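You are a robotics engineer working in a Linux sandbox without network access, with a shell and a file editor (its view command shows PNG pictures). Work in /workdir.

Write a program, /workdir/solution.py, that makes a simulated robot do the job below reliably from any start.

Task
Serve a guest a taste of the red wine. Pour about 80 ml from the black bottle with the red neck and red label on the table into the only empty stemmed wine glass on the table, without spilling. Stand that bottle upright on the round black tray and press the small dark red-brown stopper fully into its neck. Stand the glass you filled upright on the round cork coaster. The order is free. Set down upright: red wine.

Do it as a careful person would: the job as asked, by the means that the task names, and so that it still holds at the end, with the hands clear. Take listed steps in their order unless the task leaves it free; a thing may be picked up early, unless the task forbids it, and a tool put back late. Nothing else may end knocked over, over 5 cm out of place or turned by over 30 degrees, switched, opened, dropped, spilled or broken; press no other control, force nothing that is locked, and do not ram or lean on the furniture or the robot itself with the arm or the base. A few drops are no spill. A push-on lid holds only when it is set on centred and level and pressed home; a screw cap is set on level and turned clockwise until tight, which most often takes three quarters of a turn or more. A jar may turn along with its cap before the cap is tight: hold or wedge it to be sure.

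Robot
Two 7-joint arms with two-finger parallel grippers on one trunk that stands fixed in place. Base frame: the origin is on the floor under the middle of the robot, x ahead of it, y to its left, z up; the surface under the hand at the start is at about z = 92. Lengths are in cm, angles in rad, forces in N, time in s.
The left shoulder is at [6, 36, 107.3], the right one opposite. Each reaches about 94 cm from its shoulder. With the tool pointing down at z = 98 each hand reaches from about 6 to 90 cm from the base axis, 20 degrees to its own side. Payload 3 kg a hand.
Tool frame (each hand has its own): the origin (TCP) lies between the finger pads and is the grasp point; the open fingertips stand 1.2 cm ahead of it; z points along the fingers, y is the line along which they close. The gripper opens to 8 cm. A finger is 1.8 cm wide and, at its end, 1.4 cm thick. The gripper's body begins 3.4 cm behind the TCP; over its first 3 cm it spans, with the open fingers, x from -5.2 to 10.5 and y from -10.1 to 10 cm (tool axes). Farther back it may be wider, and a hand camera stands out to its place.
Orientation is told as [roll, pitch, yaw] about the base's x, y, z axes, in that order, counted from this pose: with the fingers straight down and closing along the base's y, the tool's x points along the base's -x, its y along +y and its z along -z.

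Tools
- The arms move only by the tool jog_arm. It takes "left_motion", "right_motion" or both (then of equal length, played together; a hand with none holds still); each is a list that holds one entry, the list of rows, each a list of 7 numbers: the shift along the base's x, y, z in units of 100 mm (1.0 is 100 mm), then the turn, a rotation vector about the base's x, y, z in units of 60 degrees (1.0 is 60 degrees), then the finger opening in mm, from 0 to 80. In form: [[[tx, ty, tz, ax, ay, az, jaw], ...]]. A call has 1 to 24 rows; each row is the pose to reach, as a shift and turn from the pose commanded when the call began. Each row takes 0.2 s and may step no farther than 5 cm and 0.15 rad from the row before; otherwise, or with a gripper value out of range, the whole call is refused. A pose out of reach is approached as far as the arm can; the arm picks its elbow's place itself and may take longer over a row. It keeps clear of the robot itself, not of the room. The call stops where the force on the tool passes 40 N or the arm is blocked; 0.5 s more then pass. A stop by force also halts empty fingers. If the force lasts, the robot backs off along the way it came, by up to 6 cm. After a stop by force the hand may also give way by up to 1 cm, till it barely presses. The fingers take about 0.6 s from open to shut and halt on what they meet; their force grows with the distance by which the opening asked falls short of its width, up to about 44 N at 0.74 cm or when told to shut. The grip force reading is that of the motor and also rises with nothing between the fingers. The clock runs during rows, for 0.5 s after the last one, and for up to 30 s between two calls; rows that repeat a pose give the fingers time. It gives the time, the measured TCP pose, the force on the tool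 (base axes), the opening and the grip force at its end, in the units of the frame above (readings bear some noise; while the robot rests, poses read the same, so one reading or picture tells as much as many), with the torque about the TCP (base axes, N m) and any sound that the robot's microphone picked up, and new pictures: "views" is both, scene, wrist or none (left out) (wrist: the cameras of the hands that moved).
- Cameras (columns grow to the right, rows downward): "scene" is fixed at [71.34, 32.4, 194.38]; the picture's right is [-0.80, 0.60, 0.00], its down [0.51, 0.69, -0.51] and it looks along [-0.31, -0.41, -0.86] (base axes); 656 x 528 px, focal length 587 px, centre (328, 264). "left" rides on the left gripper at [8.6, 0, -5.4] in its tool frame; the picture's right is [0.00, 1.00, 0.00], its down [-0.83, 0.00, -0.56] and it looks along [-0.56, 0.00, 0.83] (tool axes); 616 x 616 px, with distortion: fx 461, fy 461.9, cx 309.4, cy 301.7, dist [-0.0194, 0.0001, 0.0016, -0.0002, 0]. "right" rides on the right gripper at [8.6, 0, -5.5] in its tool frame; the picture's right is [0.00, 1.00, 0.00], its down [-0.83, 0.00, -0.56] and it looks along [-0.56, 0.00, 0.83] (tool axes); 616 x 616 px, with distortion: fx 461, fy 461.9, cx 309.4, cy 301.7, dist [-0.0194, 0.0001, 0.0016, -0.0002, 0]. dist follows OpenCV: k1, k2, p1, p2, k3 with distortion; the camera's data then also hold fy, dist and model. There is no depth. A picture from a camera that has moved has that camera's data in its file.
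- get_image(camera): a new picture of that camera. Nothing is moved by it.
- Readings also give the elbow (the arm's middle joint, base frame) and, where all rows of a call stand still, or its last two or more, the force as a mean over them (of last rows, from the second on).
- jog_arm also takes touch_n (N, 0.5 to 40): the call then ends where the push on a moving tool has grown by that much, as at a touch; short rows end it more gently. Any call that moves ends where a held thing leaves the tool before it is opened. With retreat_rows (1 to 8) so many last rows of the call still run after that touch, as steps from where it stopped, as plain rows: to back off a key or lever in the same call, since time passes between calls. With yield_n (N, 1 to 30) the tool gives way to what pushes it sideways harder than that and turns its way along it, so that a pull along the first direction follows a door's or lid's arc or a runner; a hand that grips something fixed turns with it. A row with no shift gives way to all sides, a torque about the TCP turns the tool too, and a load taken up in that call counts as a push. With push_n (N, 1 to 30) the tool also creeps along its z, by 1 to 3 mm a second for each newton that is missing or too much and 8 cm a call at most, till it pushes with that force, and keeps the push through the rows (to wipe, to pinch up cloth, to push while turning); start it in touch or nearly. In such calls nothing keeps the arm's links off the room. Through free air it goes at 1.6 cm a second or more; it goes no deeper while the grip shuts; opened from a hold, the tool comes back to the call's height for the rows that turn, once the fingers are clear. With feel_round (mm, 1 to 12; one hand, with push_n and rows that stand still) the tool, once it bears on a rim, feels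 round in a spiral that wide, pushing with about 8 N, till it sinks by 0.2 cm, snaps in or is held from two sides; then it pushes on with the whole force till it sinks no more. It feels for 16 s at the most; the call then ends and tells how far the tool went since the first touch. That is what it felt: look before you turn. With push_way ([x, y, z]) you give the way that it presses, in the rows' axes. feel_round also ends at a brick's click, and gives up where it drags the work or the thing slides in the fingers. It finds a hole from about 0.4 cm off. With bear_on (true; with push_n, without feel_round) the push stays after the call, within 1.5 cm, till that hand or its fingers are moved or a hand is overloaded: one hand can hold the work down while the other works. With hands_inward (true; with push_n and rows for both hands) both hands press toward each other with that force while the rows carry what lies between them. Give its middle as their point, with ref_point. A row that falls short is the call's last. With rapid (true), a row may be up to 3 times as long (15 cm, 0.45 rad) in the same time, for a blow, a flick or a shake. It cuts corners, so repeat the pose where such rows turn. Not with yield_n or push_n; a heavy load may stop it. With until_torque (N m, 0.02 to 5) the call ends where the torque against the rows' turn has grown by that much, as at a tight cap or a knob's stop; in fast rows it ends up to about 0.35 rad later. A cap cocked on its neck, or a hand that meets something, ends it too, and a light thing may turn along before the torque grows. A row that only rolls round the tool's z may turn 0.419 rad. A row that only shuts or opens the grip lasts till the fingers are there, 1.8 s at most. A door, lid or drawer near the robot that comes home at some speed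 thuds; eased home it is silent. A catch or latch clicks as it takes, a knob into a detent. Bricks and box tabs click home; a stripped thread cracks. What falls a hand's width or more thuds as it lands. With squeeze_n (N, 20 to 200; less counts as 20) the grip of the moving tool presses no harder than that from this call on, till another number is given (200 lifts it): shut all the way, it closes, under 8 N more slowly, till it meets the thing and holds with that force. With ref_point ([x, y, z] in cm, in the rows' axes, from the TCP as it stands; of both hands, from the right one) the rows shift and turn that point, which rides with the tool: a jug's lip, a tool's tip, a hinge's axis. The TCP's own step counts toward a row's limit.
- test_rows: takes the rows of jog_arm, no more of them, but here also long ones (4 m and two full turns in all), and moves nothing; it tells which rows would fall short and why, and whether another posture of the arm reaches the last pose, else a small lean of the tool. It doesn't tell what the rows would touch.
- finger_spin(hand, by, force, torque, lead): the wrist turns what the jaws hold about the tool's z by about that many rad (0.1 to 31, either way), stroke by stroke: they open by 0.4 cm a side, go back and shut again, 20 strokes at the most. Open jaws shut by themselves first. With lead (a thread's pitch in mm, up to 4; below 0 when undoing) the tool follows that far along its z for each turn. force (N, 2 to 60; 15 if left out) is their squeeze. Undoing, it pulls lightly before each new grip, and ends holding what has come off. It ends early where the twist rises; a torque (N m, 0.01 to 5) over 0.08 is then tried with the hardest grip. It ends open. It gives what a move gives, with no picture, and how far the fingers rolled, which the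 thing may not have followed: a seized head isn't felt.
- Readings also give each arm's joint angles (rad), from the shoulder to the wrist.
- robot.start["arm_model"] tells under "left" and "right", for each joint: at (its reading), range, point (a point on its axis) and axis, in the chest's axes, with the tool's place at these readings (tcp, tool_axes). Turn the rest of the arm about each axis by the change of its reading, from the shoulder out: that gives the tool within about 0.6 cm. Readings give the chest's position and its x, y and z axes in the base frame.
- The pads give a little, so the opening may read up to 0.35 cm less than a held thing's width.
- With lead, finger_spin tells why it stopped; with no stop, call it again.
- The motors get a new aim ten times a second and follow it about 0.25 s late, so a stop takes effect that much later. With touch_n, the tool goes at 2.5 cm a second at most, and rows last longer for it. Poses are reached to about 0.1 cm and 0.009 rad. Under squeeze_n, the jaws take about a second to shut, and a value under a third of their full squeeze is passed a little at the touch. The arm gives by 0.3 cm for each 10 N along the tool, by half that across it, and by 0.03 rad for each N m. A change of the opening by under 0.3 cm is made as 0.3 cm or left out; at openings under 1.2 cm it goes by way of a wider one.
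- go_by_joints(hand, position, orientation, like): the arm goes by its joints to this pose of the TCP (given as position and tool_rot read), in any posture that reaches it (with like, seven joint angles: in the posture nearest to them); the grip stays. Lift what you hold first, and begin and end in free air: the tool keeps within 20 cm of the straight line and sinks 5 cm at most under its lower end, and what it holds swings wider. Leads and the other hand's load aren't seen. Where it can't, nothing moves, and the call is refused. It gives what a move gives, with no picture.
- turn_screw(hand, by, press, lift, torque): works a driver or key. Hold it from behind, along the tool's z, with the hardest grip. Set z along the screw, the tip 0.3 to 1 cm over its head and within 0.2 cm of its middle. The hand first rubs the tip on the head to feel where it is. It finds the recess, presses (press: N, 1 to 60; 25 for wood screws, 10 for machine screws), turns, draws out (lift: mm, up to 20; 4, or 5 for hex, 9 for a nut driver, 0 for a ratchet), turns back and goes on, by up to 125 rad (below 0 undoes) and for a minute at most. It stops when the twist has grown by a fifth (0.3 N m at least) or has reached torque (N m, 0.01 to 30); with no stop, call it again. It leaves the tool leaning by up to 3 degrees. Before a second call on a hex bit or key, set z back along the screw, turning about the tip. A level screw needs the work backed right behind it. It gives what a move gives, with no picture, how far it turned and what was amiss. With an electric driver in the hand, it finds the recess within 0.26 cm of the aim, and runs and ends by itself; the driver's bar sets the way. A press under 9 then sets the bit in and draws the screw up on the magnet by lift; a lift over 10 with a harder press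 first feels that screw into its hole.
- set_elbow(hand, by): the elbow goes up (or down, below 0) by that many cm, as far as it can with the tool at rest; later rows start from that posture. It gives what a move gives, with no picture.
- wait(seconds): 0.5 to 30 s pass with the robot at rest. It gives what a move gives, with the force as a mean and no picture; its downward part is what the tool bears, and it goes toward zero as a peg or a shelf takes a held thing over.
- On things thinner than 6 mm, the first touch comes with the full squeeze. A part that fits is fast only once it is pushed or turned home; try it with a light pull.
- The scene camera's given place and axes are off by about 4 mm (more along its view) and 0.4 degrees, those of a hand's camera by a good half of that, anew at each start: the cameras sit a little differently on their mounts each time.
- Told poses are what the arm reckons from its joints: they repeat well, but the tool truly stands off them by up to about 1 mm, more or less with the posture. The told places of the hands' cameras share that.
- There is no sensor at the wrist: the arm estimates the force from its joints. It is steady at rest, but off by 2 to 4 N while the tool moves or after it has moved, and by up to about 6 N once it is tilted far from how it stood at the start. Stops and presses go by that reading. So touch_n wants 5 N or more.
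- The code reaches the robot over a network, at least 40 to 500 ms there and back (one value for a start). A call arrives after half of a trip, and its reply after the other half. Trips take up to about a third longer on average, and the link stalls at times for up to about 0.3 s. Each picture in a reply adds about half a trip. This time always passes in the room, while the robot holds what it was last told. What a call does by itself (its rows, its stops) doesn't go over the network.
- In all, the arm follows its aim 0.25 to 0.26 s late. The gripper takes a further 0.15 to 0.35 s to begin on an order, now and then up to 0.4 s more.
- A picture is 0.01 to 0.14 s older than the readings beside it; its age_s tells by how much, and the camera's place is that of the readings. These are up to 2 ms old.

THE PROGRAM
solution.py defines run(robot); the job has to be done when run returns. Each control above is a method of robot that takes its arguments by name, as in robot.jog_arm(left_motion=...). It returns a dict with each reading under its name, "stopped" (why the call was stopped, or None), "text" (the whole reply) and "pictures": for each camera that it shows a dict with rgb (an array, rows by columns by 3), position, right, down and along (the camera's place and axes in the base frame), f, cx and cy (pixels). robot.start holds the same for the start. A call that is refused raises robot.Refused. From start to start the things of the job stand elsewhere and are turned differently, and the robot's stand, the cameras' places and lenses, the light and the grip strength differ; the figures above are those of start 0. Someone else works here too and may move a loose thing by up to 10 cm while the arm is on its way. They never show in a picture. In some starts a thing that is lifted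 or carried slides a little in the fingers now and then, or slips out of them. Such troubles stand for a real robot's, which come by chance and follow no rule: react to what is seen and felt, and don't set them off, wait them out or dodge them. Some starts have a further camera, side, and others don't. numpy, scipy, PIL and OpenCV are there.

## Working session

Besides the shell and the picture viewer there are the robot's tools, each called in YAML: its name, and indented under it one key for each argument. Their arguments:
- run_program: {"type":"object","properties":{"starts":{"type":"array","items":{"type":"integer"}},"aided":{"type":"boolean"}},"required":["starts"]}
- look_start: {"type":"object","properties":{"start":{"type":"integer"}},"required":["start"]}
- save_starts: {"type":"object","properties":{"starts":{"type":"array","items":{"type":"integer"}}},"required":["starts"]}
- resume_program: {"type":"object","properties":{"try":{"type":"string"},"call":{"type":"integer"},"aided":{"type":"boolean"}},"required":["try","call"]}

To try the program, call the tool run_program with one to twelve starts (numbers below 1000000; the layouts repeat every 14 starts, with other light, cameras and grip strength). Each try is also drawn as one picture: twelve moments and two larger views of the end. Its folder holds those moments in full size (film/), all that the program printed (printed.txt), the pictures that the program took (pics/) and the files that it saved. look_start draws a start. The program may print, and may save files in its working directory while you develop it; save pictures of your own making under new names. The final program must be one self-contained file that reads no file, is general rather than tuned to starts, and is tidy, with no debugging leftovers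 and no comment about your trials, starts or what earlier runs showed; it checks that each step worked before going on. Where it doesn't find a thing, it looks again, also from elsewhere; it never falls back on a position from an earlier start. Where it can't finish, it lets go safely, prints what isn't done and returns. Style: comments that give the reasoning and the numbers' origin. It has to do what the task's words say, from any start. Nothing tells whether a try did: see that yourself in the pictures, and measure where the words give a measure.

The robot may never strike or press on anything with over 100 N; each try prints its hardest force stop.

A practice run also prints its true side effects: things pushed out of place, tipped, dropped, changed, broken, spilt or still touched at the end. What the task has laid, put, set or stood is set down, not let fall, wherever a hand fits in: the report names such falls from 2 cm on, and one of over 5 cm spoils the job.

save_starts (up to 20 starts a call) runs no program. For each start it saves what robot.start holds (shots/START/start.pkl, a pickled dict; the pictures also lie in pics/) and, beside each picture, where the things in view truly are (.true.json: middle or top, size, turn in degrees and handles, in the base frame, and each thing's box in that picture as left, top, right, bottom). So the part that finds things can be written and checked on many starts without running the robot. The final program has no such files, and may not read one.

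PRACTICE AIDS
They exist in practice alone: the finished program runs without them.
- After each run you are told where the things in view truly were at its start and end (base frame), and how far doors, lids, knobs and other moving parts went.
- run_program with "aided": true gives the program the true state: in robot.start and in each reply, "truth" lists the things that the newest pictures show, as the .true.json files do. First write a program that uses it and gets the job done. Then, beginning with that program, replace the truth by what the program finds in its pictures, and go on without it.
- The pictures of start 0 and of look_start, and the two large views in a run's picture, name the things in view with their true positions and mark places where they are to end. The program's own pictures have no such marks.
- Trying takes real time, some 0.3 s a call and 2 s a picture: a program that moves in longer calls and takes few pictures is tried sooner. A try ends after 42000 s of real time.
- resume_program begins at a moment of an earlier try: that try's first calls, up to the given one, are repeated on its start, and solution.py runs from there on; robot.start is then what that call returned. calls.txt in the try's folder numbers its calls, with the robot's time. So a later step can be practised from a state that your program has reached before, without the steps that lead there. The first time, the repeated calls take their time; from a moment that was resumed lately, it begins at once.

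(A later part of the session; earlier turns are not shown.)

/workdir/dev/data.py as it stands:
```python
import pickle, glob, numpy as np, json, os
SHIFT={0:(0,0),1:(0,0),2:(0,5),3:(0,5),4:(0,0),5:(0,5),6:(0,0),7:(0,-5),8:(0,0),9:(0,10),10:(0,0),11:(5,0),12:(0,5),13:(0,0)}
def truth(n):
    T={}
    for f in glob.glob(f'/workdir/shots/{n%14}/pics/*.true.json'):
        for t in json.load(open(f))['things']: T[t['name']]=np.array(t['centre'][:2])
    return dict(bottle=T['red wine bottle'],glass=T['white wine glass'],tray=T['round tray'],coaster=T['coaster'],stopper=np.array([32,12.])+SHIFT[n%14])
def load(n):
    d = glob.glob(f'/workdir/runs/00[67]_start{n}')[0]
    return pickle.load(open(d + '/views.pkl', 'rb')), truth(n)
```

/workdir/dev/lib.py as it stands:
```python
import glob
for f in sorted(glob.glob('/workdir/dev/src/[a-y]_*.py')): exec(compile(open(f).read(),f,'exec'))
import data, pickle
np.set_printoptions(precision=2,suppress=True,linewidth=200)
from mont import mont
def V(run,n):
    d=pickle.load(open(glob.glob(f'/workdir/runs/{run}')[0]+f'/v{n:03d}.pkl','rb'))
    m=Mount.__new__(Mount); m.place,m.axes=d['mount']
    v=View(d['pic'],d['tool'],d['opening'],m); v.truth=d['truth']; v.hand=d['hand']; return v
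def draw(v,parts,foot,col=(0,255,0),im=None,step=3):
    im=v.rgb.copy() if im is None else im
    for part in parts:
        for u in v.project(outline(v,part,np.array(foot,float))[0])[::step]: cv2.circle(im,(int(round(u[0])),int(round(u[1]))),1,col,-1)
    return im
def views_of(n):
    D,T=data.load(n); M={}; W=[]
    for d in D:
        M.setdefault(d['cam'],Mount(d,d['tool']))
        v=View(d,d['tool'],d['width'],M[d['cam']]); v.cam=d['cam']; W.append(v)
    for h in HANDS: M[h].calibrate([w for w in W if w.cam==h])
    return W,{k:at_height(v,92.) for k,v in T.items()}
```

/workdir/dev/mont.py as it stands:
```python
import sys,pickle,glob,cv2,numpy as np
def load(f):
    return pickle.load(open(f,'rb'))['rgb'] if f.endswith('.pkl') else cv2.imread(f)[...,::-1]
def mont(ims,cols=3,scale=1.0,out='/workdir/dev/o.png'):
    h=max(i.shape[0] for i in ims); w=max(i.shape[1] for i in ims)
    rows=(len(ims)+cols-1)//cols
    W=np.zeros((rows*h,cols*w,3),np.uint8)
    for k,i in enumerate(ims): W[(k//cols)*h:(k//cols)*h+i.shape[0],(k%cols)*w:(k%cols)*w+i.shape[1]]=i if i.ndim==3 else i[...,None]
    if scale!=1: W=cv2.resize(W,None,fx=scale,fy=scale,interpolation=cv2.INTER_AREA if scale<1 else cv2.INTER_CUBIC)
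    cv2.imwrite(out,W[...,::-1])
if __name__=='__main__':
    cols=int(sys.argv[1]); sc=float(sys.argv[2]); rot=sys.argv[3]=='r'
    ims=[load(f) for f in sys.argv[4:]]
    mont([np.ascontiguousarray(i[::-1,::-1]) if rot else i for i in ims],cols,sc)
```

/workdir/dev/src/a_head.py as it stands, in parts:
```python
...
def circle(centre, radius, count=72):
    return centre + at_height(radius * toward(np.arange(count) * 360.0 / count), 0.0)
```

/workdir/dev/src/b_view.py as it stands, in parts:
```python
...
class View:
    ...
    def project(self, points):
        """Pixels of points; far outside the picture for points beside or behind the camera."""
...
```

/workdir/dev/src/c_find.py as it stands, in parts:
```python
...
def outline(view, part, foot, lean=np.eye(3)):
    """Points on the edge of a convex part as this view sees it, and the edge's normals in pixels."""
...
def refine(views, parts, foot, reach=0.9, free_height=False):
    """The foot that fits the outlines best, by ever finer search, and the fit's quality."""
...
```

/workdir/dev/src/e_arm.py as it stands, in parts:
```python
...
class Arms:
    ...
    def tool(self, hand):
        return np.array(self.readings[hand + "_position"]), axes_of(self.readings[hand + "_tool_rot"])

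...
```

run_program:
  starts: [0,1,4,7,9,11]
  aided: true

```text
start 0: the program ran to its end; ended at 269 s after 160 calls; force stops 0; side effects: none; picture: runs/013_start0/film.png
truly, at the start (base frame, cm): red wine bottle middle [71.6, -8.0, 108.6], turned -160.0 degrees; white wine glass middle [73.3, 3.6, 102.6], turned -91.0 degrees; round tray middle [50.3, 2.2, 93.2], turned -88.0 degrees; coaster middle [27.5, -27.7, 92.3], turned 16.0 degrees
truly, at the end (base frame, cm): red wine bottle middle [49.7, -3.4, 109.0], turned -141.0 degrees; white wine glass middle [51.5, 9.7, 103.0], turned -81.0 degrees; round tray middle [50.3, 2.2, 93.2], turned -88.0 degrees; coaster middle [27.5, -27.7, 92.3], turned 16.0 degrees; red wine stopper middle [49.7, -3.4, 125.6], turned -60.0 degrees; dark chocolate middle [52.1, -24.9, 93.3], turned 109.0 degrees
TROUBLE 51 the left hand lost its hold
TROUBLE 269 the left arm didn't get there: it fell short

start 1: the program ran to its end; ended at 211 s after 129 calls; force stops 0; side effects: none; picture: runs/013_start1/film.png
truly, at the start (base frame, cm): red wine bottle middle [69.3, -14.4, 108.6], turned 117.0 degrees; white wine glass middle [75.7, 21.6, 102.6], turned 25.0 degrees; round tray middle [53.2, 8.0, 93.2], turned -90.0 degrees; coaster middle [32.8, -33.7, 92.3], turned 66.0 degrees; red wine stopper middle [32.0, 12.0, 93.7], turned -90.0 degrees
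truly, at the end (base frame, cm): red wine bottle middle [53.0, 1.9, 109.0], turned 130.0 degrees; white wine glass middle [54.0, 15.7, 103.0], turned 13.0 degrees; round tray middle [53.2, 8.0, 93.2], turned -90.0 degrees; coaster middle [32.8, -33.7, 92.3], turned 66.0 degrees; red wine stopper middle [53.0, 1.9, 125.6], turned -77.0 degrees; red wine glass middle [86.0, -9.2, 102.8], turned -90.0 degrees
TROUBLE 211 the left arm didn't get there: it fell short

start 4: the program ran to its end; ended at 229 s after 129 calls; force stops 0; side effects: none; picture: runs/013_start4/film.png
truly, at the start (base frame, cm): red wine bottle middle [75.7, -30.0, 108.6], turned 93.0 degrees; white wine glass middle [66.1, -11.9, 102.6], turned -97.0 degrees; round tray middle [52.1, 13.6, 93.2], turned -7.0 degrees; coaster middle [32.8, -25.3, 92.3], turned 139.0 degrees
truly, at the end (base frame, cm): red wine bottle middle [52.1, 7.6, 109.0], turned 146.0 degrees; white wine glass middle [52.2, 21.2, 103.0], turned -78.0 degrees; round tray middle [52.1, 13.6, 93.2], turned -7.0 degrees; coaster middle [32.8, -25.3, 92.3], turned 139.0 degrees; red wine stopper middle [52.1, 7.6, 125.6], turned -75.0 degrees
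TROUBLE 229 the left arm didn't get there: it fell short

start 7: the program ran to its end; ended at 211 s after 131 calls; force stops 0; side effects: red stopper is still touched; picture: runs/013_start7/film.png
truly, at the start (base frame, cm): red wine bottle middle [86.1, -34.3, 108.6], turned -3.0 degrees; white wine glass middle [63.9, -18.6, 102.6], turned -98.0 degrees; round tray middle [61.6, 7.7, 93.2], turned -92.0 degrees; coaster middle [37.1, -27.6, 92.3], turned -89.0 degrees
truly, at the end (base frame, cm): red wine bottle middle [60.4, 1.7, 109.0], turned 3.0 degrees; white wine glass middle [63.1, 15.2, 103.0], turned -74.0 degrees; round tray middle [61.6, 7.7, 93.2], turned -92.0 degrees; coaster middle [37.1, -27.6, 92.3], turned -89.0 degrees; red wine stopper middle [60.3, 1.8, 127.4], turned -74.0 degrees; red wine glass middle [86.0, -14.2, 102.8], turned -90.0 degrees; sparkling wine bottle middle [88.0, 18.4, 107.2], turned -90.0 degrees; bottle cloth middle [95.9, 2.2, 102.2], its own corners [[99.8, 11.5, 92.3], [87.2, -1.7, 92.6], [91.8, -10.2, 93.9], [107.1, 5.7, 94.3]], 46% lying open
TROUBLE 211 the stopper doesn't go into the neck

start 9: the program ran to its end; ended at 115 s after 54 calls; force stops 0; side effects: red bottle is still touched; picture: runs/013_start9/film.png
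truly, at the start (base frame, cm): red wine bottle middle [85.0, -11.7, 108.6], turned 113.0 degrees; white wine glass middle [77.7, 14.5, 102.6], turned -5.0 degrees; round tray middle [55.3, 20.0, 93.2], turned 94.0 degrees; coaster middle [30.2, 4.6, 92.3], turned -132.0 degrees
truly, at the end (base frame, cm): red wine bottle middle [59.6, 9.7, 112.6], turned 86.0 degrees; white wine glass middle [55.2, 27.6, 103.0], turned 2.0 degrees; round tray middle [55.3, 20.0, 93.2], turned 94.0 degrees; coaster middle [30.2, 4.6, 92.3], turned -132.0 degrees; red wine glass middle [86.0, 0.8, 102.8], turned -90.0 degrees; dark chocolate middle [52.1, -14.9, 93.3], turned 109.0 degrees; dark chocolate middle [55.1, -16.1, 93.3], turned 23.0 degrees; small dish middle [53.0, -17.0, 93.0], turned -90.0 degrees; dark chocolate middle [50.9, -17.9, 93.3], turned -157.0 degrees; red wine stopper middle [32.0, 22.0, 93.7], turned -90.0 degrees; dark chocolate middle [53.9, -19.1, 93.3], turned -66.0 degrees; sparkling wine bottle middle [88.0, 33.4, 107.2], turned -90.0 degrees; bottle cloth middle [95.9, 17.2, 102.2], its own corners [[99.8, 26.5, 92.3], [87.2, 13.3, 92.6], [91.8, 4.8, 93.9], [107.1, 20.7, 94.3]], 46% lying open
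TROUBLE 114 the right arm didn't get there: it fell short

start 11: the program ran to its end; ended at 215 s after 128 calls; force stops 0; side effects: red stopper is still touched; picture: runs/013_start11/film.png
truly, at the start (base frame, cm): red wine bottle middle [74.7, -23.2, 108.6], turned 151.0 degrees; white wine glass middle [81.2, 1.8, 102.6], turned -96.0 degrees; round tray middle [57.8, 10.2, 93.2], turned -103.0 degrees; coaster middle [32.0, -33.2, 92.3], turned 31.0 degrees
truly, at the end (base frame, cm): red wine bottle middle [57.0, 4.3, 109.0], turned 179.0 degrees; white wine glass middle [58.7, 17.9, 103.0], turned -91.0 degrees; round tray middle [57.8, 10.2, 93.2], turned -104.0 degrees; coaster middle [32.0, -33.2, 92.3], turned 31.0 degrees; red wine stopper middle [56.8, 4.4, 127.4], turned -70.0 degrees; red wine glass middle [91.0, -9.2, 102.8], turned -90.0 degrees
TROUBLE 214 the stopper doesn't go into the neck
```

```bash
cd /workdir/runs; sed -n '/STEP serve/,$p' 013_start1/log.txt | tail -n +22 | cut -c1-165
```

```text
  75.5 swing2 r ok [ 65.58 -12.57 138.   -26.06  15.   180.  ] q[ 0.4 -0.1  0.2  1.8 -1.3  1.  -1.6] like[ 0.5 -0.1  0.1  1.8 -1.3  1.  -1.6]
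   v014 bottle [ 68.45 -14.01  92.  ] score 0.053  err [-0.85  0.39  0.  ] 0.0
  79.5 jog_ r [ 64.83 -12.2  129.58] q[ 0.4 -0.1  0.2  1.9 -1.4  1.  -1.4] F[-1.  1. -2.] w8.01    
   v015 bottle [ 68.92 -14.15  92.  ] score 0.126  err [-0.38  0.25  0.  ] 0.0
  82.7 jog_ r [ 65.3  -12.34 121.43] q[ 0.4 -0.   0.2  2.  -1.5  1.  -1.2] F[-2.  1. -1.] w8.01    
   v016 bottle [ 69.04 -14.21  92.  ] score 0.095  err [-0.26  0.19  0.  ] 0.0
  86.8 jog_ r [ 69.03 -14.21 121.47] q[ 0.4  0.   0.1  2.  -1.6  0.9 -1.2] F[-0. -0. -3.] w8.01 {'touch_n': 7}   
  88.5 jog_ r [ 69.08 -14.21 121.49] q[ 0.4  0.   0.1  2.  -1.6  0.9 -1.2] F[-1. -1. -2.] w2.99 {'squeeze_n': 200}   
  90.5 jog_ r [ 69.04 -14.27 125.5 ] q[ 0.4  0.   0.1  1.9 -1.5  0.9 -1.3] F[  0.   1. -12.] w2.99    
  92.3 jog_ r [ 61.97  -7.92 125.45] q[ 0.4 -0.1  0.2  2.1 -1.5  0.9 -1.3] F[  1.   1. -13.] w2.96    
   v017 tray [53.29  7.86 92.  ] score 0.409  err [ 0.09 -0.14  0.  ] 0.0
  96.1 jog_ r [ 52.38   1.87 125.48] q[ 0.6 -0.2  0.2  2.1 -1.5  0.9 -1.3] F[ -1.   1. -11.] w2.91    
   v018 tray [53.29  7.85 92.  ] score 0.281  err [ 0.09 -0.15  0.  ] 0.0
 100.6 jog_ r [ 52.42   1.83 122.35] q[ 0.6 -0.2  0.3  2.2 -1.5  0.9 -1.2] F[-2.  2. -9.] w2.91 {'touch_n': 10} stopped in row 13 (right hand): the force on the tool
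 103.4 jog_ r [ 52.37   1.85 122.37] q[ 0.6 -0.2  0.3  2.2 -1.5  0.9 -1.2] F[-2.  1. -1.] w8.01    
 104.8 jog_ r [ 45.43   2.51 122.25] q[ 0.7 -0.3  0.3  2.3 -1.5  1.  -1.2] F[ 0. -1. -1.] w8.01    
 106.6 jog_ r [ 45.48   2.57 138.07] q[ 0.7 -0.3  0.3  2.  -1.2  1.  -1.6] F[-0.  1. -2.] w8.01    
   v019 tray [53.34  7.82 92.  ] score 0.298  err [ 0.14 -0.18  0.  ] 0.0
   v019 bottle [52.94  2.01 92.4 ] score 0.189  err [-0.06  0.21  0.  ] 0.0
 108.6 swing2 r ok [ 44.94   1.87 134.4    0.97   0.   180.  ] q[ 0.9 -0.4  0.1  2.2 -1.7  1.  -1.2] like[ 0.9 -0.4  0.   2.2 -1.7  1.  -1.2]
 111.2 jog_ r [ 44.97   1.87 104.99] q[ 0.9  0.   0.2  2.5 -2.   1.3 -0.6] F[-1. -0. -1.] w8.01    
   v021 tray [53.33  7.88 92.  ] score 0.203  err [ 0.13 -0.12  0.  ] 0.0
   v021 glass [54.24 15.48 92.4 ] score 0.040  err [ 0.24 -0.22  0.  ] 0.0
   v021 bottle [52.86  2.07 92.4 ] score 0.208  err [-0.14  0.27  0.  ] 0.0
   v022 bottle [53.15  1.85 92.4 ] score 0.000  err [0.15 0.05 0.  ] 0.0
 113.0 jog_ r [ 47.13   1.68 105.03] q[ 0.8  0.   0.2  2.5 -2.1  1.2 -0.6] F[-2.  0. -0.] w8.01    
 116.0 jog_ r [ 52.68   1.87 105.04] q[ 0.8  0.1  0.1  2.4 -2.2  1.2 -0.6] F[-1.  0. -2.] w8.01 {'touch_n': 7}   
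 117.6 jog_ r [ 52.67   1.87 105.05] q[ 0.8  0.1  0.1  2.4 -2.2  1.2 -0.6] F[-1.  0. -2.] w7.41 {'squeeze_n': 200}   
 119.6 swing2 l ok [ 45.72  29.99 134.76 -59.03  36.     0.  ] q[-0.1 -0.7 -0.1  2.3  0.9  1.3 -1.3] like[-0.1 -0.7 -0.   2.3  0.9  1.3 -1.3]
 122.2 jog_ l [ 45.68  29.97 108.72] q[-0.  -0.6 -0.1  2.8  1.2  0.9 -1.9] F[-2. -2.  0.] w8.01    
   v023 glass [53.98 15.92 92.57] score 0.358  err [-0.02  0.22  0.17] 0.0
 125.3 jog_ r [ 53.98   1.9  108.3 ] q[ 0.7  0.1  0.1  2.3 -2.1  1.1 -0.6] F[ -1.  -1. -13.] w7.41    
 130.7 jog_ r [ 54.05  -4.1  108.68] q[ 0.7 -0.1  0.1  2.5 -2.2  1.1 -1.7] F[  1.   0. -13.] w7.41    
 132.4 jog_ r [ 54.12  -5.61 111.64] q[ 0.7 -0.1  0.1  2.5 -2.2  1.  -1.9] F[ -2.   0. -12.] w7.41    
   v024 mouth [20.85  0.   -0.4 ] score 0.236 
   v025 dry [0.] score 0.993 
 135.6 jog_ r [ 54.09  -5.52 111.53] q[ 0.7 -0.1  0.1  2.5 -2.2  1.  -1.9] F[ -1.   1. -12.] w7.41    
   v026 poured [0.] score 0.000 
 144.2 jog_ r [ 53.98   0.69 108.  ] q[ 0.7  0.1  0.2  2.4 -2.2  1.1 -0.8] F[ -1.  -0. -13.] w7.41    
 145.8 jog_ r [ 54.     1.93 108.28] q[ 0.7  0.1  0.2  2.3 -2.1  1.1 -0.6] F[ -0.  -1. -12.] w7.41    
 146.6 jog_ r [ 52.62   1.77 107.05] q[ 0.7  0.1  0.2  2.4 -2.1  1.2 -0.6] F[  1.   0. -12.] w7.41    
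 148.9 jog_ r [ 52.66   1.85 105.05] q[ 0.7  0.1  0.2  2.4 -2.1  1.2 -0.6] F[ -0.   0. -11.] w7.41 {'touch_n': 10} stopped in row 9 (right hand): the force on the to
 151.3 jog_ r [ 52.68   1.85 105.07] q[ 0.7  0.1  0.2  2.4 -2.1  1.2 -0.6] F[ 0.  1. -0.] w8.01    
 152.7 jog_ r [ 45.6    1.66 105.04] q[ 0.8  0.   0.3  2.5 -2.   1.3 -0.5] F[-1. -0.  0.] w8.01    
 155.5 jog_ r [ 45.65   1.72 137.98] q[ 0.8 -0.4  0.2  2.2 -1.7  0.9 -1.3] F[-1. -2. -1.] w8.01    
 156.2 jog_ l [ 45.69  29.97 108.76] q[-0.  -0.6 -0.1  2.8  1.2  0.9 -1.9] F[-0. -3.  0.] w8.01    
 158.8 jog_ l [ 45.74  29.99 137.99] q[-0.1 -0.7 -0.1  2.2  0.8  1.3 -1.3] F[-2. -2. -1.] w8.01    
 160.7 swing2 l ok [ 43.76  21.93 138.     0.    90.    55.72] q[ 0.4 -0.3 -0.   1.6 -0.   1.9 -0.6] like[ 0.4 -0.3 -0.   1.6 -0.   1.9 -0.6]
   v027 tray [53.27  7.86 92.  ] score 0.304  err [-0.03 -0.14  0.  ] 0.0
   v027 glass [54.23 15.51 92.4 ] score 0.037  err [ 0.23 -0.19  0.  ] 0.0
   v027 bottle [52.88  2.05 92.4 ] score 0.199  err [-0.12  0.25  0.  ] 0.0
STEP stopper
 166.1 swing2 r ok [ 24.79 -71.32 138.   -62.    60.   180.  ] q[-1.  -0.7 -0.1  2.1 -0.1  1.2 -3.1] like[-1.  -0.7 -0.   2.1 -0.   1.2 -3.1]
 168.1 swing2 l ok [ 31.73  11.91 138.     0.    90.    28.13] q[ 0.7 -0.5  0.   1.8  0.   1.9  0.2] like[ 0.7 -0.5  0.   1.7  0.   1.9  0.3]
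   v028 stopper [32.09 11.85 92.  ] score 0.365  err [ 0.09 -0.15  0.  ] 0.0
 172.3 jog_ l [ 32.07  11.89 115.12] q[ 0.7 -0.6  0.   2.5  0.   1.3  0.2] F[ 1. -0.  0.] w8.01    
   v029 stopper [32.05 11.96 92.  ] score 0.275  err [ 0.05 -0.04  0.  ] 0.0
 175.6 jog_ l [ 32.08  11.91 102.01] q[ 0.7 -0.5  0.1  2.7  0.   0.9  0.2] F[ 1. -1.  2.] w8.01    
   v030 stopper [31.97 12.   92.  ] score 0.187  err [-0.03 -0.    0.  ] 0.0
 180.7 jog_ l [31.99 12.04 95.06] q[ 0.7 -0.4  0.1  2.8  0.   0.7  0.2] F[ 1. -1.  1.] w8.01 {'touch_n': 7}   
 182.9 jog_ l [31.99 12.04 95.06] q[ 0.7 -0.4  0.1  2.8  0.   0.7  0.2] F[ 1. -1.  1.] w3.09 {'squeeze_n': 200}   
 187.2 jog_ l [ 31.98  12.   132.3 ] q[ 0.7 -0.6  0.   2.   0.   1.7  0.2] F[ 1. -1.  0.] w3.09    
 190.7 jog_ l [ 52.91   2.06 132.29] q[0.6 0.2 0.  1.2 0.  1.8 0.3] F[ 1. -1.  2.] w3.09    
   v031 bottle [52.86  1.82 92.4 ] score 0.181  err [-0.14  0.02  0.  ] 0.0
   v031 plug [ 0.27 -0.15 -3.22] score 0.000 
 193.1 jog_ l [ 52.83   1.8  132.33] q[0.6 0.2 0.  1.2 0.  1.8 0.3] F[ 1. -1.  1.] w3.09    
   v032 bottle [52.85  1.79 92.4 ] score 0.177  err [-0.15 -0.01  0.  ] 0.0
   v032 plug [ 0.28 -0.13 -3.23] score 0.000 
 196.4 jog_ l [ 52.86   1.83 129.5 ] q[0.6 0.1 0.  1.3 0.  1.7 0.3] F[ 1. -1.  0.] w3.09    
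 199.6 jog_ l [ 52.79   1.8  128.76] q[ 0.6  0.1  0.   1.4 -0.   1.7  0.3] F[2. 1. 2.] w3.09 {'touch_n': 5} stopped in row 7 (left hand): the force on the tool chang
   v033 proud [1.66] score 0.000 
 205.4 jog_ l [ 52.84   1.85 125.82] q[ 0.6  0.1  0.   1.5 -0.   1.6  0.3] F[ 4. -3. 27.] w3.15 {'push_n': 30}   [('heard', 'snap')]
   v034 proud [-1.28] score 0.000 
 209.1 jog_ l [ 52.88   1.85 125.83] q[ 0.6  0.1  0.   1.5 -0.   1.6  0.3] F[ 2. -1.  1.] w7.98    
 210.7 jog_ l [ 52.7    1.78 131.27] q[ 0.6  0.2  0.   1.2 -0.   1.8  0.3] F[ 1. -1.  1.] w7.98    
TROUBLE the left arm didn't get there: it fell short
```

```bash
cd /workdir/runs; for s in 0 4 7 11; do echo == $s; grep -E "plug|proud|mouth|dry" -B0 013_start$s/log.txt | cut -c1-100;  sed -n '/STEP stopper/,$p' 013_start$s/log.txt | grep -E "   v.*(stopper|bottle)" | cut -c1-100; done; echo; sed -n 14,32p 013_start0/log.txt | cut -c1-190; tail -12 013_start9/log.txt | cut -c1-190; tail -4 013_start0/log.txt | cut -c1-190
```

```text
== 0
   v033 mouth [20.25  0.    0.35] score 0.424 
   v034 dry [0.] score 0.999 
--
   v040 plug [ 0.28 -0.15 -3.7 ] score 0.000 
--
   v041 plug [-0.64  0.34 -2.39] score 0.000 
--
   v042 proud [2.4] score 0.000 
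--
   v043 proud [0.64] score 0.000 
   v037 stopper [32.05 12.2  92.  ] score 0.346  err [0.05 0.2  0.  ] 0.0
   v038 stopper [32.08 12.11 92.  ] score 0.248  err [0.08 0.11 0.  ] 0.0
   v039 stopper [31.97 12.11 92.  ] score 0.178  err [-0.03  0.11  0.  ] 0.0
   v040 bottle [49.64 -3.21 92.4 ] score 0.200  err [-0.06  0.19  0.  ] 0.0
   v041 bottle [49.63 -3.24 92.4 ] score 0.195  err [-0.07  0.16  0.  ] 0.0
== 4
   v024 mouth [20.4   0.    0.35] score 0.297 
   v025 dry [0.] score 0.989 
--
   v031 plug [-0.29  0.07 -2.5 ] score 0.000 
--
   v032 plug [-0.5   0.12 -2.3 ] score 0.000 
--
   v033 proud [0.1] score 0.000 
--
   v034 proud [-0.05] score 0.000 
   v028 stopper [32.06 12.01 92.  ] score 0.371  err [0.06 0.01 0.  ] 0.0
   v029 stopper [32.13 11.99 92.  ] score 0.282  err [ 0.13 -0.01  0.  ] 0.0
   v030 stopper [32.02 11.97 92.  ] score 0.188  err [ 0.02 -0.03  0.  ] 0.0
   v031 bottle [52.02  7.61 92.4 ] score 0.221  err [-0.08  0.01  0.  ] 0.0
   v032 bottle [52.01  7.61 92.4 ] score 0.209  err [-0.09  0.01  0.  ] 0.0
== 7
   v024 mouth [20.25  0.    0.05] score 0.486 
   v025 dry [0.] score 0.999 
--
   v031 plug [-0.44  0.15 -2.25] score 0.000 
--
   v032 plug [-0.54  0.17 -2.12] score 0.000 
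--
   v033 plug [-0.44  0.12 -2.26] score 0.000 
--
   v034 proud [1.67] score 0.000 
--
   v035 proud [1.65] score 0.000 
   v028 stopper [31.96  6.91 92.  ] score 0.353  err [-0.04 -0.09  0.  ] 0.0
   v029 stopper [32.02  6.92 92.  ] score 0.260  err [ 0.02 -0.08  0.  ] 0.0
   v030 stopper [31.94  6.98 92.  ] score 0.183  err [-0.06 -0.02  0.  ] 0.0
   v031 bottle [60.26  1.63 92.4 ] score 0.199  err [-0.24  0.03  0.  ] 0.0
   v032 bottle [60.3   1.61 92.4 ] score 0.201  err [-0.2   0.01  0.  ] 0.0
   v033 bottle [60.29  1.62 92.4 ] score 0.208  err [-0.21  0.02  0.  ] 0.0
== 11
   v024 mouth [20.4   0.    0.05] score 0.284 
   v025 dry [0.] score 0.996 
--
   v031 plug [-0.6   0.19 -2.14] score 0.000 
--
   v032 plug [-0.64  0.17 -2.1 ] score 0.000 
--
   v033 proud [1.64] score 0.000 
--
   v034 proud [1.62] score 0.000 
   v028 stopper [37.01 11.92 92.  ] score 0.375  err [ 0.01 -0.08  0.  ] 0.0
   v029 stopper [37.03 12.   92.  ] score 0.254  err [ 0.03 -0.    0.  ] 0.0
   v030 stopper [36.99 12.02 92.  ] score 0.178  err [-0.01  0.02  0.  ] 0.0
   v031 bottle [56.94  4.39 92.4 ] score 0.195  err [-0.06  0.09  0.  ] 0.0
   v032 bottle [56.93  4.41 92.4 ] score 0.195  err [-0.07  0.11  0.  ] 0.0

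  35.6 swing2 l ok [ 73.25   3.71 138.   -40.66  35.   180.  ] q[-0.4  0.3  1.   1.4 -0.   0.6 -3.4] like[-0.4  0.3  1.   1.4 -0.   0.6 -3.4]
   v007 glass [73.23  3.75 92.  ] score 0.080  err [-0.07  0.15  0.  ] 0.0
  39.0 jog_ l [ 73.2    3.69 126.54] q[-0.5  0.3  1.1  1.7 -0.1  0.3 -3.4] F[-1. -0.  2.] w8.0    
   v008 glass [73.23  3.75 92.  ] score 0.078  err [-0.07  0.15  0.  ] 0.0
  42.3 jog_ l [ 73.21   3.7  116.92] q[-0.5  0.4  1.   1.9 -0.3  0.1 -3.3] F[-0.  0.  1.] w8.0    
   v009 glass [73.2   3.78 92.  ] score 0.094  err [-0.1   0.18  0.  ] 0.0
  46.8 jog_ l [ 73.23   3.83 112.53] q[-0.4  0.5  0.9  1.9 -0.3 -0.  -3.3] F[ 1. -1.  0.] w8.0 {'touch_n': 7}   
  48.6 jog_ l [ 73.23   3.83 112.53] q[-0.4  0.5  0.9  1.9 -0.3 -0.  -3.3] F[ 1. -1.  0.] w7.32 {'squeeze_n': 25}   
  50.1 jog_ l [ 73.2    3.75 116.22] q[-0.5  0.5  1.   1.9 -0.3  0.1 -3.3] F[-0. -0. -0.] w6.28  stopped in row 6 (left hand): the held thing left the tool; the commanded pose is now the mea
TROUBLE the left hand lost its hold
  52.3 jog_ r [ 24.78 -71.3  137.99] q[-1.  -0.7 -0.1  2.1 -0.1  1.2 -3.1] F[-1. -0. -1.] w8.0    
  53.9 jog_ l [ 73.21   3.78 116.23] q[-0.5  0.5  1.   1.9 -0.3  0.1 -3.3] F[-0. -1. -0.] w7.96    
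  54.8 jog_ l [ 73.21   3.78 116.23] q[-0.5  0.5  1.   1.9 -0.3  0.1 -3.3] F[-0. -0.  0.] w7.96    
  57.0 jog_ l [ 73.15   3.74 137.96] q[-0.5  0.4  1.2  1.4 -0.2  0.6 -3.3] F[ 1. -1.  2.] w7.96    
  59.9 swing2 l ok [ 42.14  28.6  140.     0.    70.   180.  ] q[ 0.2 -0.7  0.   1.9 -0.1  1.5 -2.9] like[ 0.2 -0.7  0.   1.9 -0.1  1.5 -2.9]
  63.2 swing2 r ok [ 42.14 -17.4  140.     0.    70.   180.  ] q[ 0.5 -0.5  0.1  1.8 -0.1  1.5 -2.6] like[ 0.5 -0.5  0.1  1.8 -0.1  1.5 -2.6]
  64.8 swing2 r ok [ 62.14 -21.4  140.     0.    54.   180.  ] q[ 0.3 -0.2  0.   1.7 -0.2  1.1 -2.8] like[ 0.3 -0.2  0.   1.7 -0.2  1.1 -2.8]
  67.9 swing2 r ok [ 24.78 -71.31 138.   -62.    60.   180.  ] q[-1.  -0.7 -0.1  2.1 -0.1  1.2 -3.1] like[-1.  -0.7 -0.   2.1 -0.   1.2 -3.1]
  69.4 swing2 l ok [ 62.14  28.6  140.     0.    54.   180.  ] q[ 0.2 -0.3 -0.   1.7 -0.1  1.  -3. ] like[ 0.1 -0.3  0.   1.7 -0.1  1.  -3. ]
   v014 bottle [ 84.18 -12.41  92.  ] score 0.049  err [-0.82 -0.71  0.  ] 0.0
  93.1 jog_ r [ 80.82 -14.55 129.53] q[ 0.4  0.3 -0.1  1.5  1.5  0.2  1.6] F[ 1.  3. -2.] w8.0    
   v015 bottle [ 84.72 -11.91  92.  ] score 0.175  err [-0.28 -0.21  0.  ] 0.0
  97.0 jog_ r [ 81.33 -13.96 121.54] q[ 0.4  0.4 -0.1  1.5  1.8  0.2  1.3] F[ 1.  3. -0.] w8.0    
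   v016 bottle [ 84.75 -11.87  92.  ] score 0.105  err [-0.25 -0.17  0.  ] 0.0
 101.8 jog_ r [ 84.71 -11.83 121.39] q[ 0.4  0.5 -0.1  1.4  1.7  0.2  1.4] F[-2.  4.  0.] w8.0 {'touch_n': 7}   
 104.0 jog_ r [ 84.72 -11.87 121.42] q[ 0.4  0.5 -0.1  1.4  1.7  0.2  1.4] F[-2.  3.  0.] w2.96 {'squeeze_n': 200}   
 106.2 jog_ r [ 84.81 -11.93 125.44] q[ 0.4  0.5 -0.1  1.4  1.5  0.2  1.6] F[  0.   3. -11.] w2.96    
 110.3 jog_ r [ 64.99   3.99 125.59] q[ 1.6  0.6 -1.1  1.4  2.6 -0.4  1.1] F[  0.   2. -12.] w2.96    
   v017 tray [55.26 20.14 92.  ] score 0.435  err [-0.04  0.14  0.  ] 0.0
 114.5 jog_ r [ 59.16   9.65 125.34] q[ 1.7  0.8 -1.2  1.2  2.9 -0.6  1.1] F[ -1.   3. -12.] w2.96    
TROUBLE the right arm didn't get there: it fell short
   v043 proud [0.64] score 0.000 
 267.4 jog_ l [ 49.61  -3.23 127.74] q[ 0.6  0.1  0.1  1.4 -0.   1.6  0.3] F[ 1.  2. -0.] w8.0    
 268.6 jog_ l [ 49.7   -3.18 131.78] q[ 0.6  0.2  0.1  1.2 -0.   1.8  0.3] F[ 1.  1. -0.] w8.0    
TROUBLE the left arm didn't get there: it fell short
```

```bash
cd /workdir/dev; cat > t20.py <<'EOF'
from lib import *
ims=[]
for s,n in ((1,24),(7,24),(11,24),(4,24),(0,33)):
    ims.append(V(f'013_start{s}',n).rgb[::-1,::-1].copy())
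mont(ims,3,0.8)
EOF
python3 t20.py; ls ../runs/013_start7/*.pkl | tail -3; cat ../runs/013_start7/calls.txt | tail -14 | cut -c1-200
```

```text
../runs/013_start7/v034.pkl
../runs/013_start7/v035.pkl
../runs/013_start7/v036.pkl
118 196.5 s get_image
119 197.9 s jog_arm
120 198.9 s wait
121 199.0 s get_image
122 201.2 s jog_arm
123 202.2 s wait
124 202.3 s get_image
125 204.3 s jog_arm
126 205.4 s wait
127 206.4 s wait
128 206.5 s get_image
129 210.1 s jog_arm
130 211.1 s wait
131 211.1 s get_image
```

View /workdir/dev/o.png

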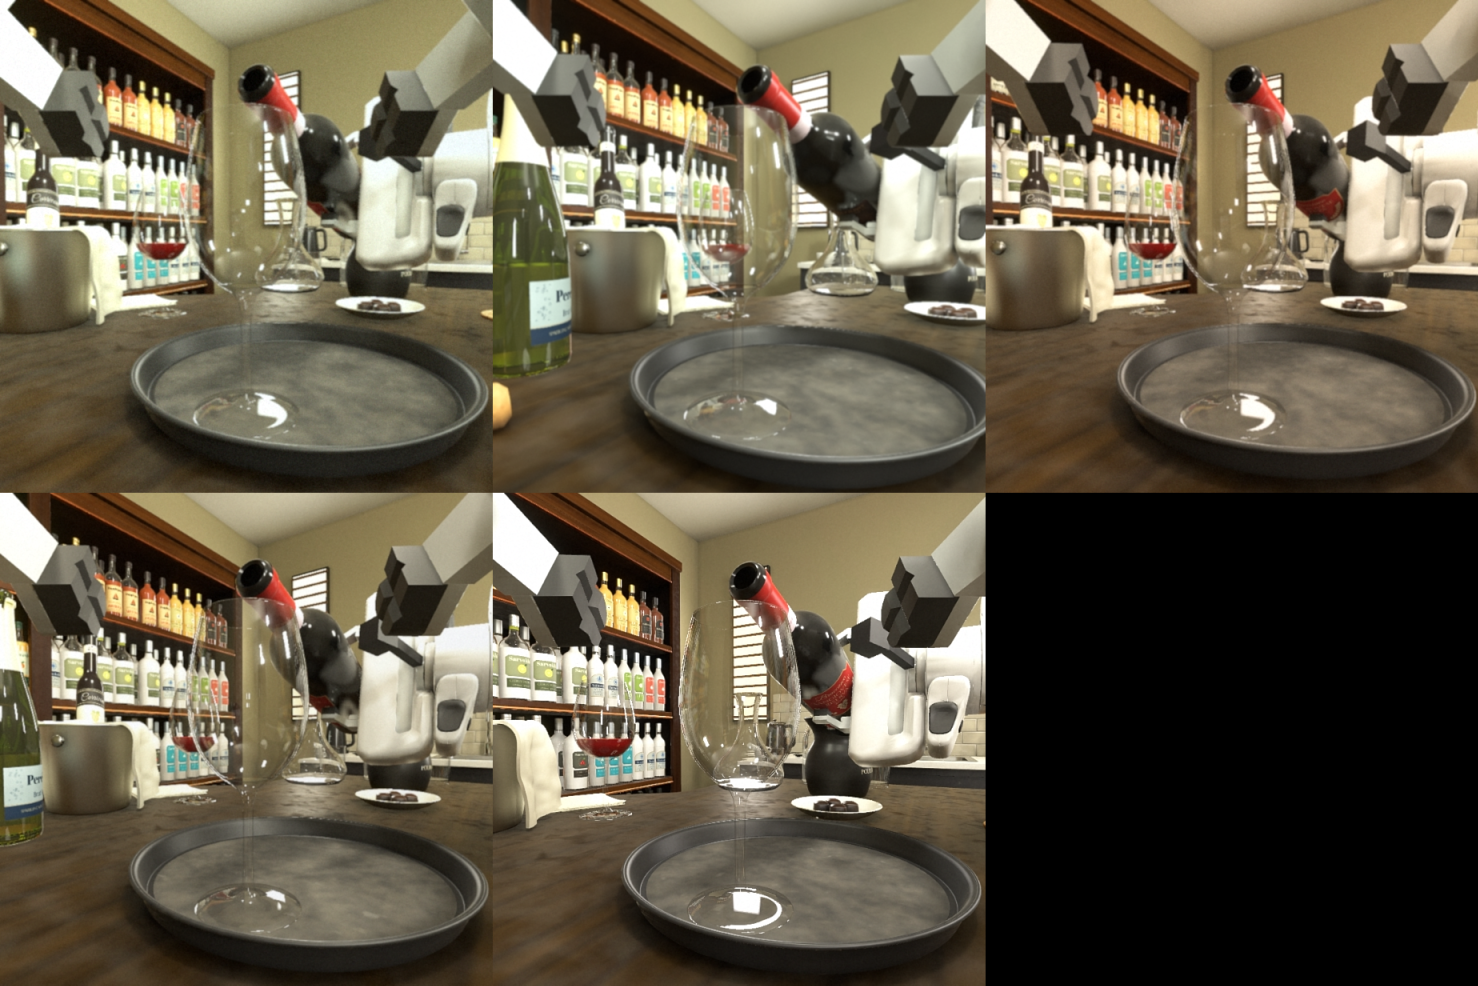

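```bash
cd /workdir/dev; cat > t21.py <<'EOF'
from lib import *
ims=[]
for s,ns in ((7,(33,34,35)),(11,(32,33,34)),(4,(32,33,34)),(1,(34,35,36))):
    for n in ns:
        try: v=V(f'013_start{s}',n)
        except Exception: v=V(f'013_start{s}',n-3)
        im=(255*(v.rgb/255.)**0.6).astype(np.uint8)
        ims.append(cv2.resize(im[170:500,150:470],None,fx=1.3,fy=1.3,interpolation=cv2.INTER_CUBIC))
mont(ims,3,0.9)
EOF
python3 t21.py
```

```text
(no output)
```

View /workdir/dev/o.png

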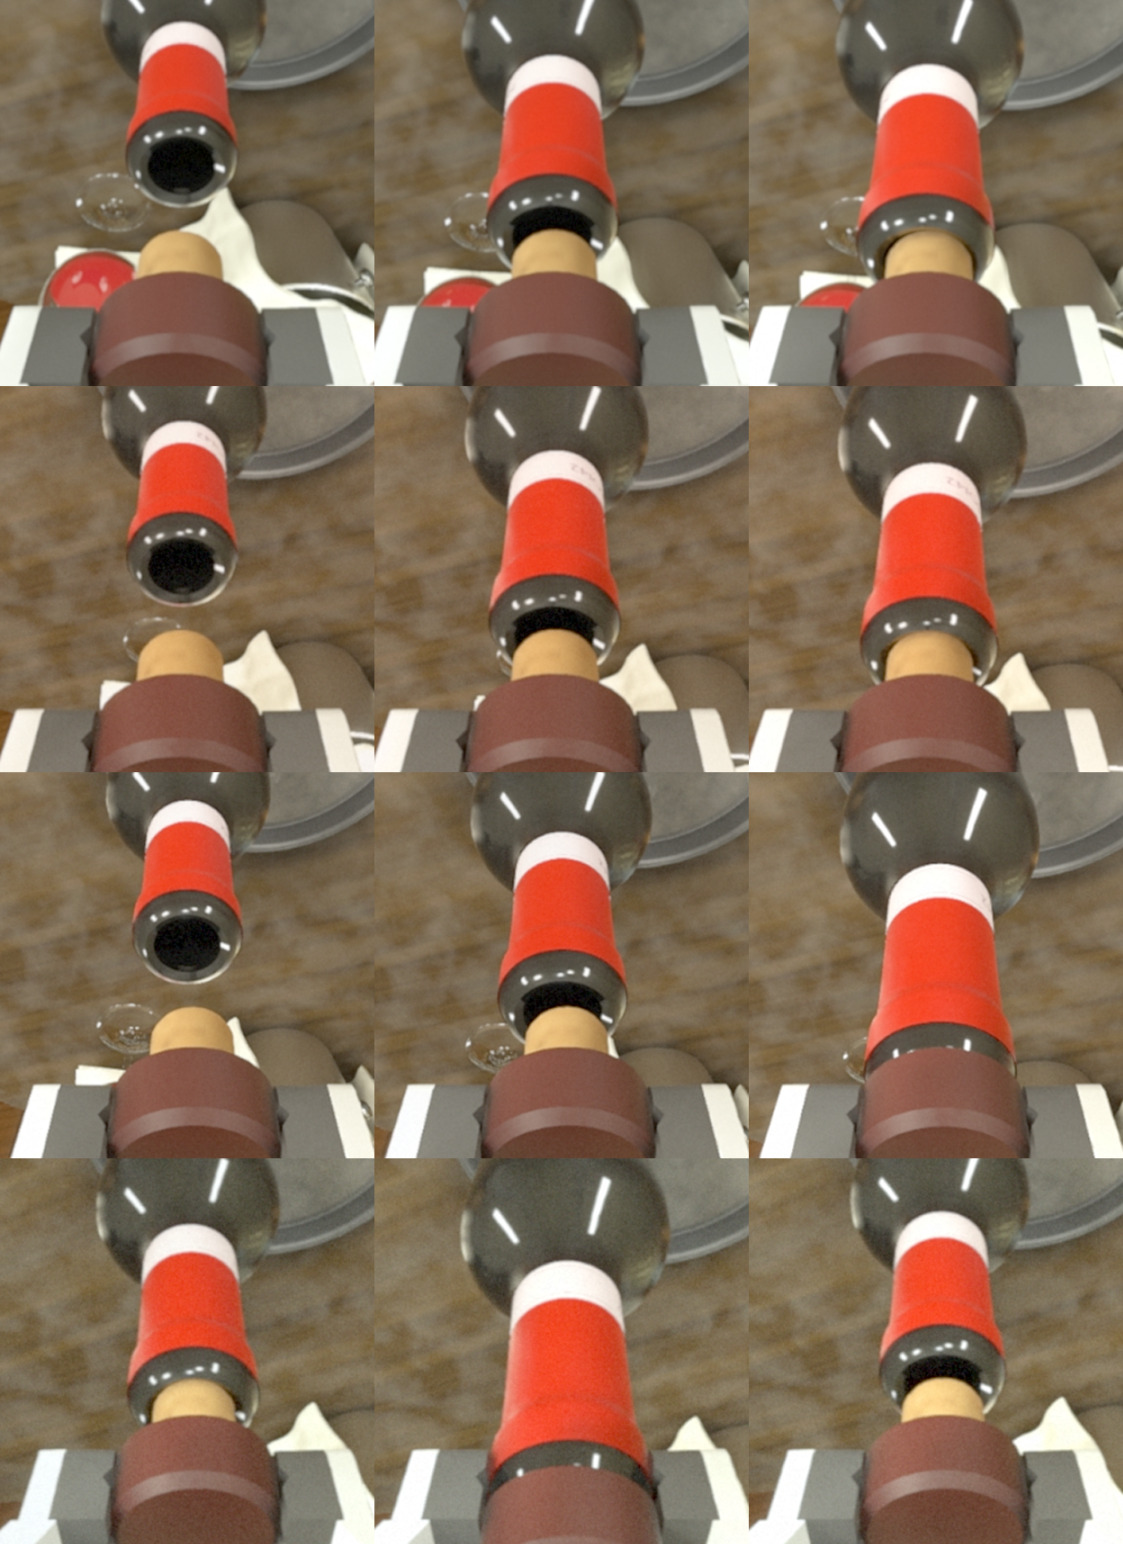

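```bash
cd /workdir/dev; tail -14 ../runs/013_start11/calls.txt | cut -c1-60; cat > ../solution.py <<'EOF'
import numpy as np
def run(robot):
    def show(r): print(r['clock'], r['left_position'], r['left_wrist_force'], r['left_grip_width'], r['stopped'], r.get('heard'))
    r = robot.jog_arm(left_motion=[[[0,0,0,0,0,0,0]]*10], push_n=20, feel_round=4); show(r); print(r['text'][:700])
    r = robot.get_image(camera='left'); print([(t['name'], t['centre'], t['tilt']) for t in r['truth'] if 'red wine' in t['name']])
EOF
```

```text
115 198.7 s get_image
116 200.2 s jog_arm
117 201.3 s wait
118 201.4 s get_image
119 203.7 s jog_arm
120 204.9 s wait
121 205.0 s get_image
122 207.1 s jog_arm
123 208.2 s wait
124 209.4 s wait
125 209.5 s get_image
126 213.2 s jog_arm
127 214.3 s wait
128 214.4 s get_image
```

resume_program:
  try: "013_start7"
  call: 127
  aided: true

```text
start 7: the program ran to its end; ended at 224 s after 2 calls; force stops 0; side effects: red stopper is still touched; picture: runs/014_start7/film.png
truly, at the start (base frame, cm): red wine bottle middle [86.1, -34.3, 108.6], turned -3.0 degrees; white wine glass middle [63.9, -18.6, 102.6], turned -98.0 degrees; round tray middle [61.6, 7.7, 93.2], turned -92.0 degrees; coaster middle [37.1, -27.6, 92.3], turned -89.0 degrees
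truly, at the end (base frame, cm): red wine bottle middle [60.4, 1.7, 109.0], turned 3.0 degrees; white wine glass middle [63.1, 15.2, 103.0], turned -74.0 degrees; round tray middle [61.6, 7.7, 93.2], turned -92.0 degrees; coaster middle [37.1, -27.6, 92.3], turned -89.0 degrees; red wine stopper middle [60.3, 1.8, 127.4], turned -74.0 degrees; red wine glass middle [86.0, -14.2, 102.8], turned -90.0 degrees; sparkling wine bottle middle [88.0, 18.4, 107.2], turned -90.0 degrees; bottle cloth middle [95.9, 2.2, 102.2], its own corners [[99.8, 11.5, 92.3], [87.2, -1.7, 92.6], [91.8, -10.2, 93.9], [107.1, 5.7, 94.3]], 46% lying open
223.6 [60.27, 1.69, 128.75] [3.4, -0.5, 9.0] 3.06 None None
clock: 223.6
left_position: [60.27, 1.69, 128.75]
left_tool_rot: [-0.002, 0.002, -0.298]
left_wrist_force: [3.4, -0.5, 9.0]
left_mean force: [2.98, -0.38, 8.2]
left_ft_torque: [0.06, 0.39, 0.17]
left_grip_width: 3.06
left_grasp_force: 38.4
left_joint angles: [0.56, 0.386, 0.003, 0.979, 0.0, 1.778, 0.265]
left_elbow: [22.49, 25.61, 133.49]
right_position: [24.79, -71.35, 138.02]
right_tool_rot: [-0.002, 0.522, 2.059]
right_wrist_force: [-0.1, 1.9, 0.1]
right_mean force: [0.08, 1.33, 0.0]
right_ft_torque: [-0.03, 0.04, 0.03]
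right_grip_width: 8.0
right_grasp_force: 0.1
right_joint angles: [-0.962, -0.71, -0.072, 2.1, -0.075, 1.229, -3.082]
right_elbow: [-2.71, -24.6, 136.61]
left joints allow 
[('red wine bottle', [60.4, 1.7, 109.0], 0), ('red wine stopper', [60.3, 1.8, 127.4], 0), ('red wine glass', [86.0, -14.2, 102.8], 0)]
```

```bash
cd /workdir/dev; cat > ../solution.py <<'EOF'
import numpy as np
def run(robot):
    def show(r): print(r['clock'], r['left_position'], r['left_wrist_force'], r['left_grip_width'], r['stopped'], r.get('heard'))
    def tr():
        r = robot.get_image(camera='left'); print([(t['name'], t['centre'], t['tilt']) for t in r['truth'] if 'red wine' in t['name'] and 'glass' not in t['name']])
    tr()
    r = robot.jog_arm(left_motion=[[[0,0,0,0,0,0,0]]*10], push_n=20, feel_round=7); show(r); print(r['text'][600:]); print([k for k in r if 'left' not in k and 'right' not in k]); tr()
    r = robot.jog_arm(left_motion=[[[0,0,0.05,0,0,0,0]]*2]); show(r); tr()
EOF
```

```text
(no output)
```

resume_program:
  try: "013_start7"
  call: 127
  aided: true

```text
start 7: the program ran to its end; ended at 225 s after 5 calls; force stops 0; side effects: red stopper is still touched; picture: runs/015_start7/film.png
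truly, at the start (base frame, cm): red wine bottle middle [86.1, -34.3, 108.6], turned -3.0 degrees; white wine glass middle [63.9, -18.6, 102.6], turned -98.0 degrees; round tray middle [61.6, 7.7, 93.2], turned -92.0 degrees; coaster middle [37.1, -27.6, 92.3], turned -89.0 degrees
truly, at the end (base frame, cm): red wine bottle middle [60.5, 1.6, 109.0], turned 3.0 degrees; white wine glass middle [63.1, 15.2, 103.0], turned -74.0 degrees; round tray middle [61.6, 7.7, 93.2], turned -92.0 degrees; coaster middle [37.1, -27.6, 92.3], turned -89.0 degrees; red wine stopper middle [60.2, 1.1, 127.4], turned -74.0 degrees; red wine glass middle [86.0, -14.2, 102.8], turned -90.0 degrees; sparkling wine bottle middle [88.0, 18.4, 107.2], turned -90.0 degrees; bottle cloth middle [95.9, 2.2, 102.2], its own corners [[99.8, 11.5, 92.3], [87.2, -1.7, 92.6], [91.8, -10.2, 93.9], [107.1, 5.7, 94.3]], 46% lying open
[('red wine bottle', [60.5, 1.6, 109.0], 0), ('red wine stopper', [60.4, 1.7, 127.4], 0)]
223.6 [60.19, 1.08, 128.81] [3.7, 1.2, 6.8] 3.06 None None
[-0.962, -0.71, -0.07, 2.1, -0.075, 1.229, -3.082]
right_elbow: [-2.71, -24.6, 136.61]
left joints allow a turn about the tool's z of: [4.014, -1.745]
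the left tool went since the first touch: [-0.1, -0.61, 0.06]
chest position: [-0.01, 0.01, 107.29]
chest axes: [[1.0, 0.0, 0.0001], [0.0, 1.0, 0.0], [-0.0001, 0.0, 1.0]]
['stopped', 'text', 'clock', 'chest position', 'chest axes', 'truth', 'pictures']
[('red wine bottle', [60.4, 1.4, 109.1], 1), ('red wine stopper', [60.2, 1.2, 127.4], 0)]
224.7 [60.15, 0.99, 128.79] [3.2, -0.5, 0.3] 3.06 None None
[('red wine bottle', [60.5, 1.6, 109.0], 0), ('red wine stopper', [60.2, 1.1, 127.4], 0)]
```

```bash
cd /workdir/dev; cat > t22.py <<'EOF'
from lib import *
def zoom(v,items,c,half=70,k=4):
    u=v.project(c).astype(int); im=(255*(v.rgb/255.)**0.55).astype(np.uint8)
    im=cv2.resize(im[u[1]-half:u[1]+half,u[0]-half:u[0]+half],None,fx=k,fy=k,interpolation=cv2.INTER_CUBIC)
    for part,foot,col in items:
        for p in (v.project(outline(v,part,foot)[0])[::2]-(u-half)+0.5)*k-0.5: cv2.circle(im,(int(round(p[0])),int(round(p[1]))),1,col,-1)
    return im
if __name__=='__main__':
  ims=[]
  for s,ns in ((7,(33,35)),(11,(32,34)),(4,(32,33))):
    v=V(f'013_start{s}',ns[0]); T=v.truth['bottle'][:3]
    f,q=refine([v],[[(33.25,0.95)]],T,0.5); f2,q2=refine([v],[[(32.3,1.5),(33.0,1.5),(33.3,1.3)]],T,0.5)
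    print(s,T,'bore',f-T,q,'lip',f2-T,q2, [ (r,round(refine([v],[[(33.25,r)]],T,0.3)[1],2)) for r in (0.8,0.85,0.9,0.95,1.0,1.05,1.1)])
    ims.append(zoom(v,[([(33.25,0.95)],f,(0,255,0)),([(32.3,1.5),(33.0,1.5),(33.3,1.3)],f,(0,255,255))],T+[0,0,33]))
    v=V(f'013_start{s}',ns[1]); P=v.tool[0]-[0,0,3.1]
    ims.append(zoom(v,[([(33.25,0.95)],f,(0,255,0)),([(32.3,1.5),(33.0,1.5),(33.3,1.3)],f,(0,255,255)),([(0,0.85),(1.7,0.85)],P,(255,0,255))],T+[0,0,33.3]))
  mont(ims[::2]+ims[1::2],3,0.9)
EOF
python3 t22.py
```

```text
7 [60.5  1.6 92.4] bore [ 0.07 -0.09  0.  ] 0.6955080021957979 lip [ 0.23 -0.14  0.  ] 0.5290595150588584 [(0.8, np.float64(0.42)), (0.85, np.float64(0.52)), (0.9, np.float64(0.63)), (0.95, np.float64(0.7)), (1.0, np.float64(0.64)), (1.05, np.float64(0.57)), (1.1, np.float64(0.57))]
11 [57.   4.3 92.4] bore [ 0.2  -0.02  0.  ] 0.6873594309771235 lip [ 0.36 -0.08  0.  ] 0.543687862613662 [(0.8, np.float64(0.42)), (0.85, np.float64(0.48)), (0.9, np.float64(0.62)), (0.95, np.float64(0.69)), (1.0, np.float64(0.63)), (1.05, np.float64(0.55)), (1.1, np.float64(0.56))]
4 [52.1  7.6 92.4] bore [ 0.18 -0.11  0.  ] 0.7074355678086868 lip [ 0.31 -0.14  0.  ] 0.5494693020862051 [(0.8, np.float64(0.41)), (0.85, np.float64(0.48)), (0.9, np.float64(0.63)), (0.95, np.float64(0.71)), (1.0, np.float64(0.64)), (1.05, np.float64(0.57)), (1.1, np.float64(0.54))]
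```

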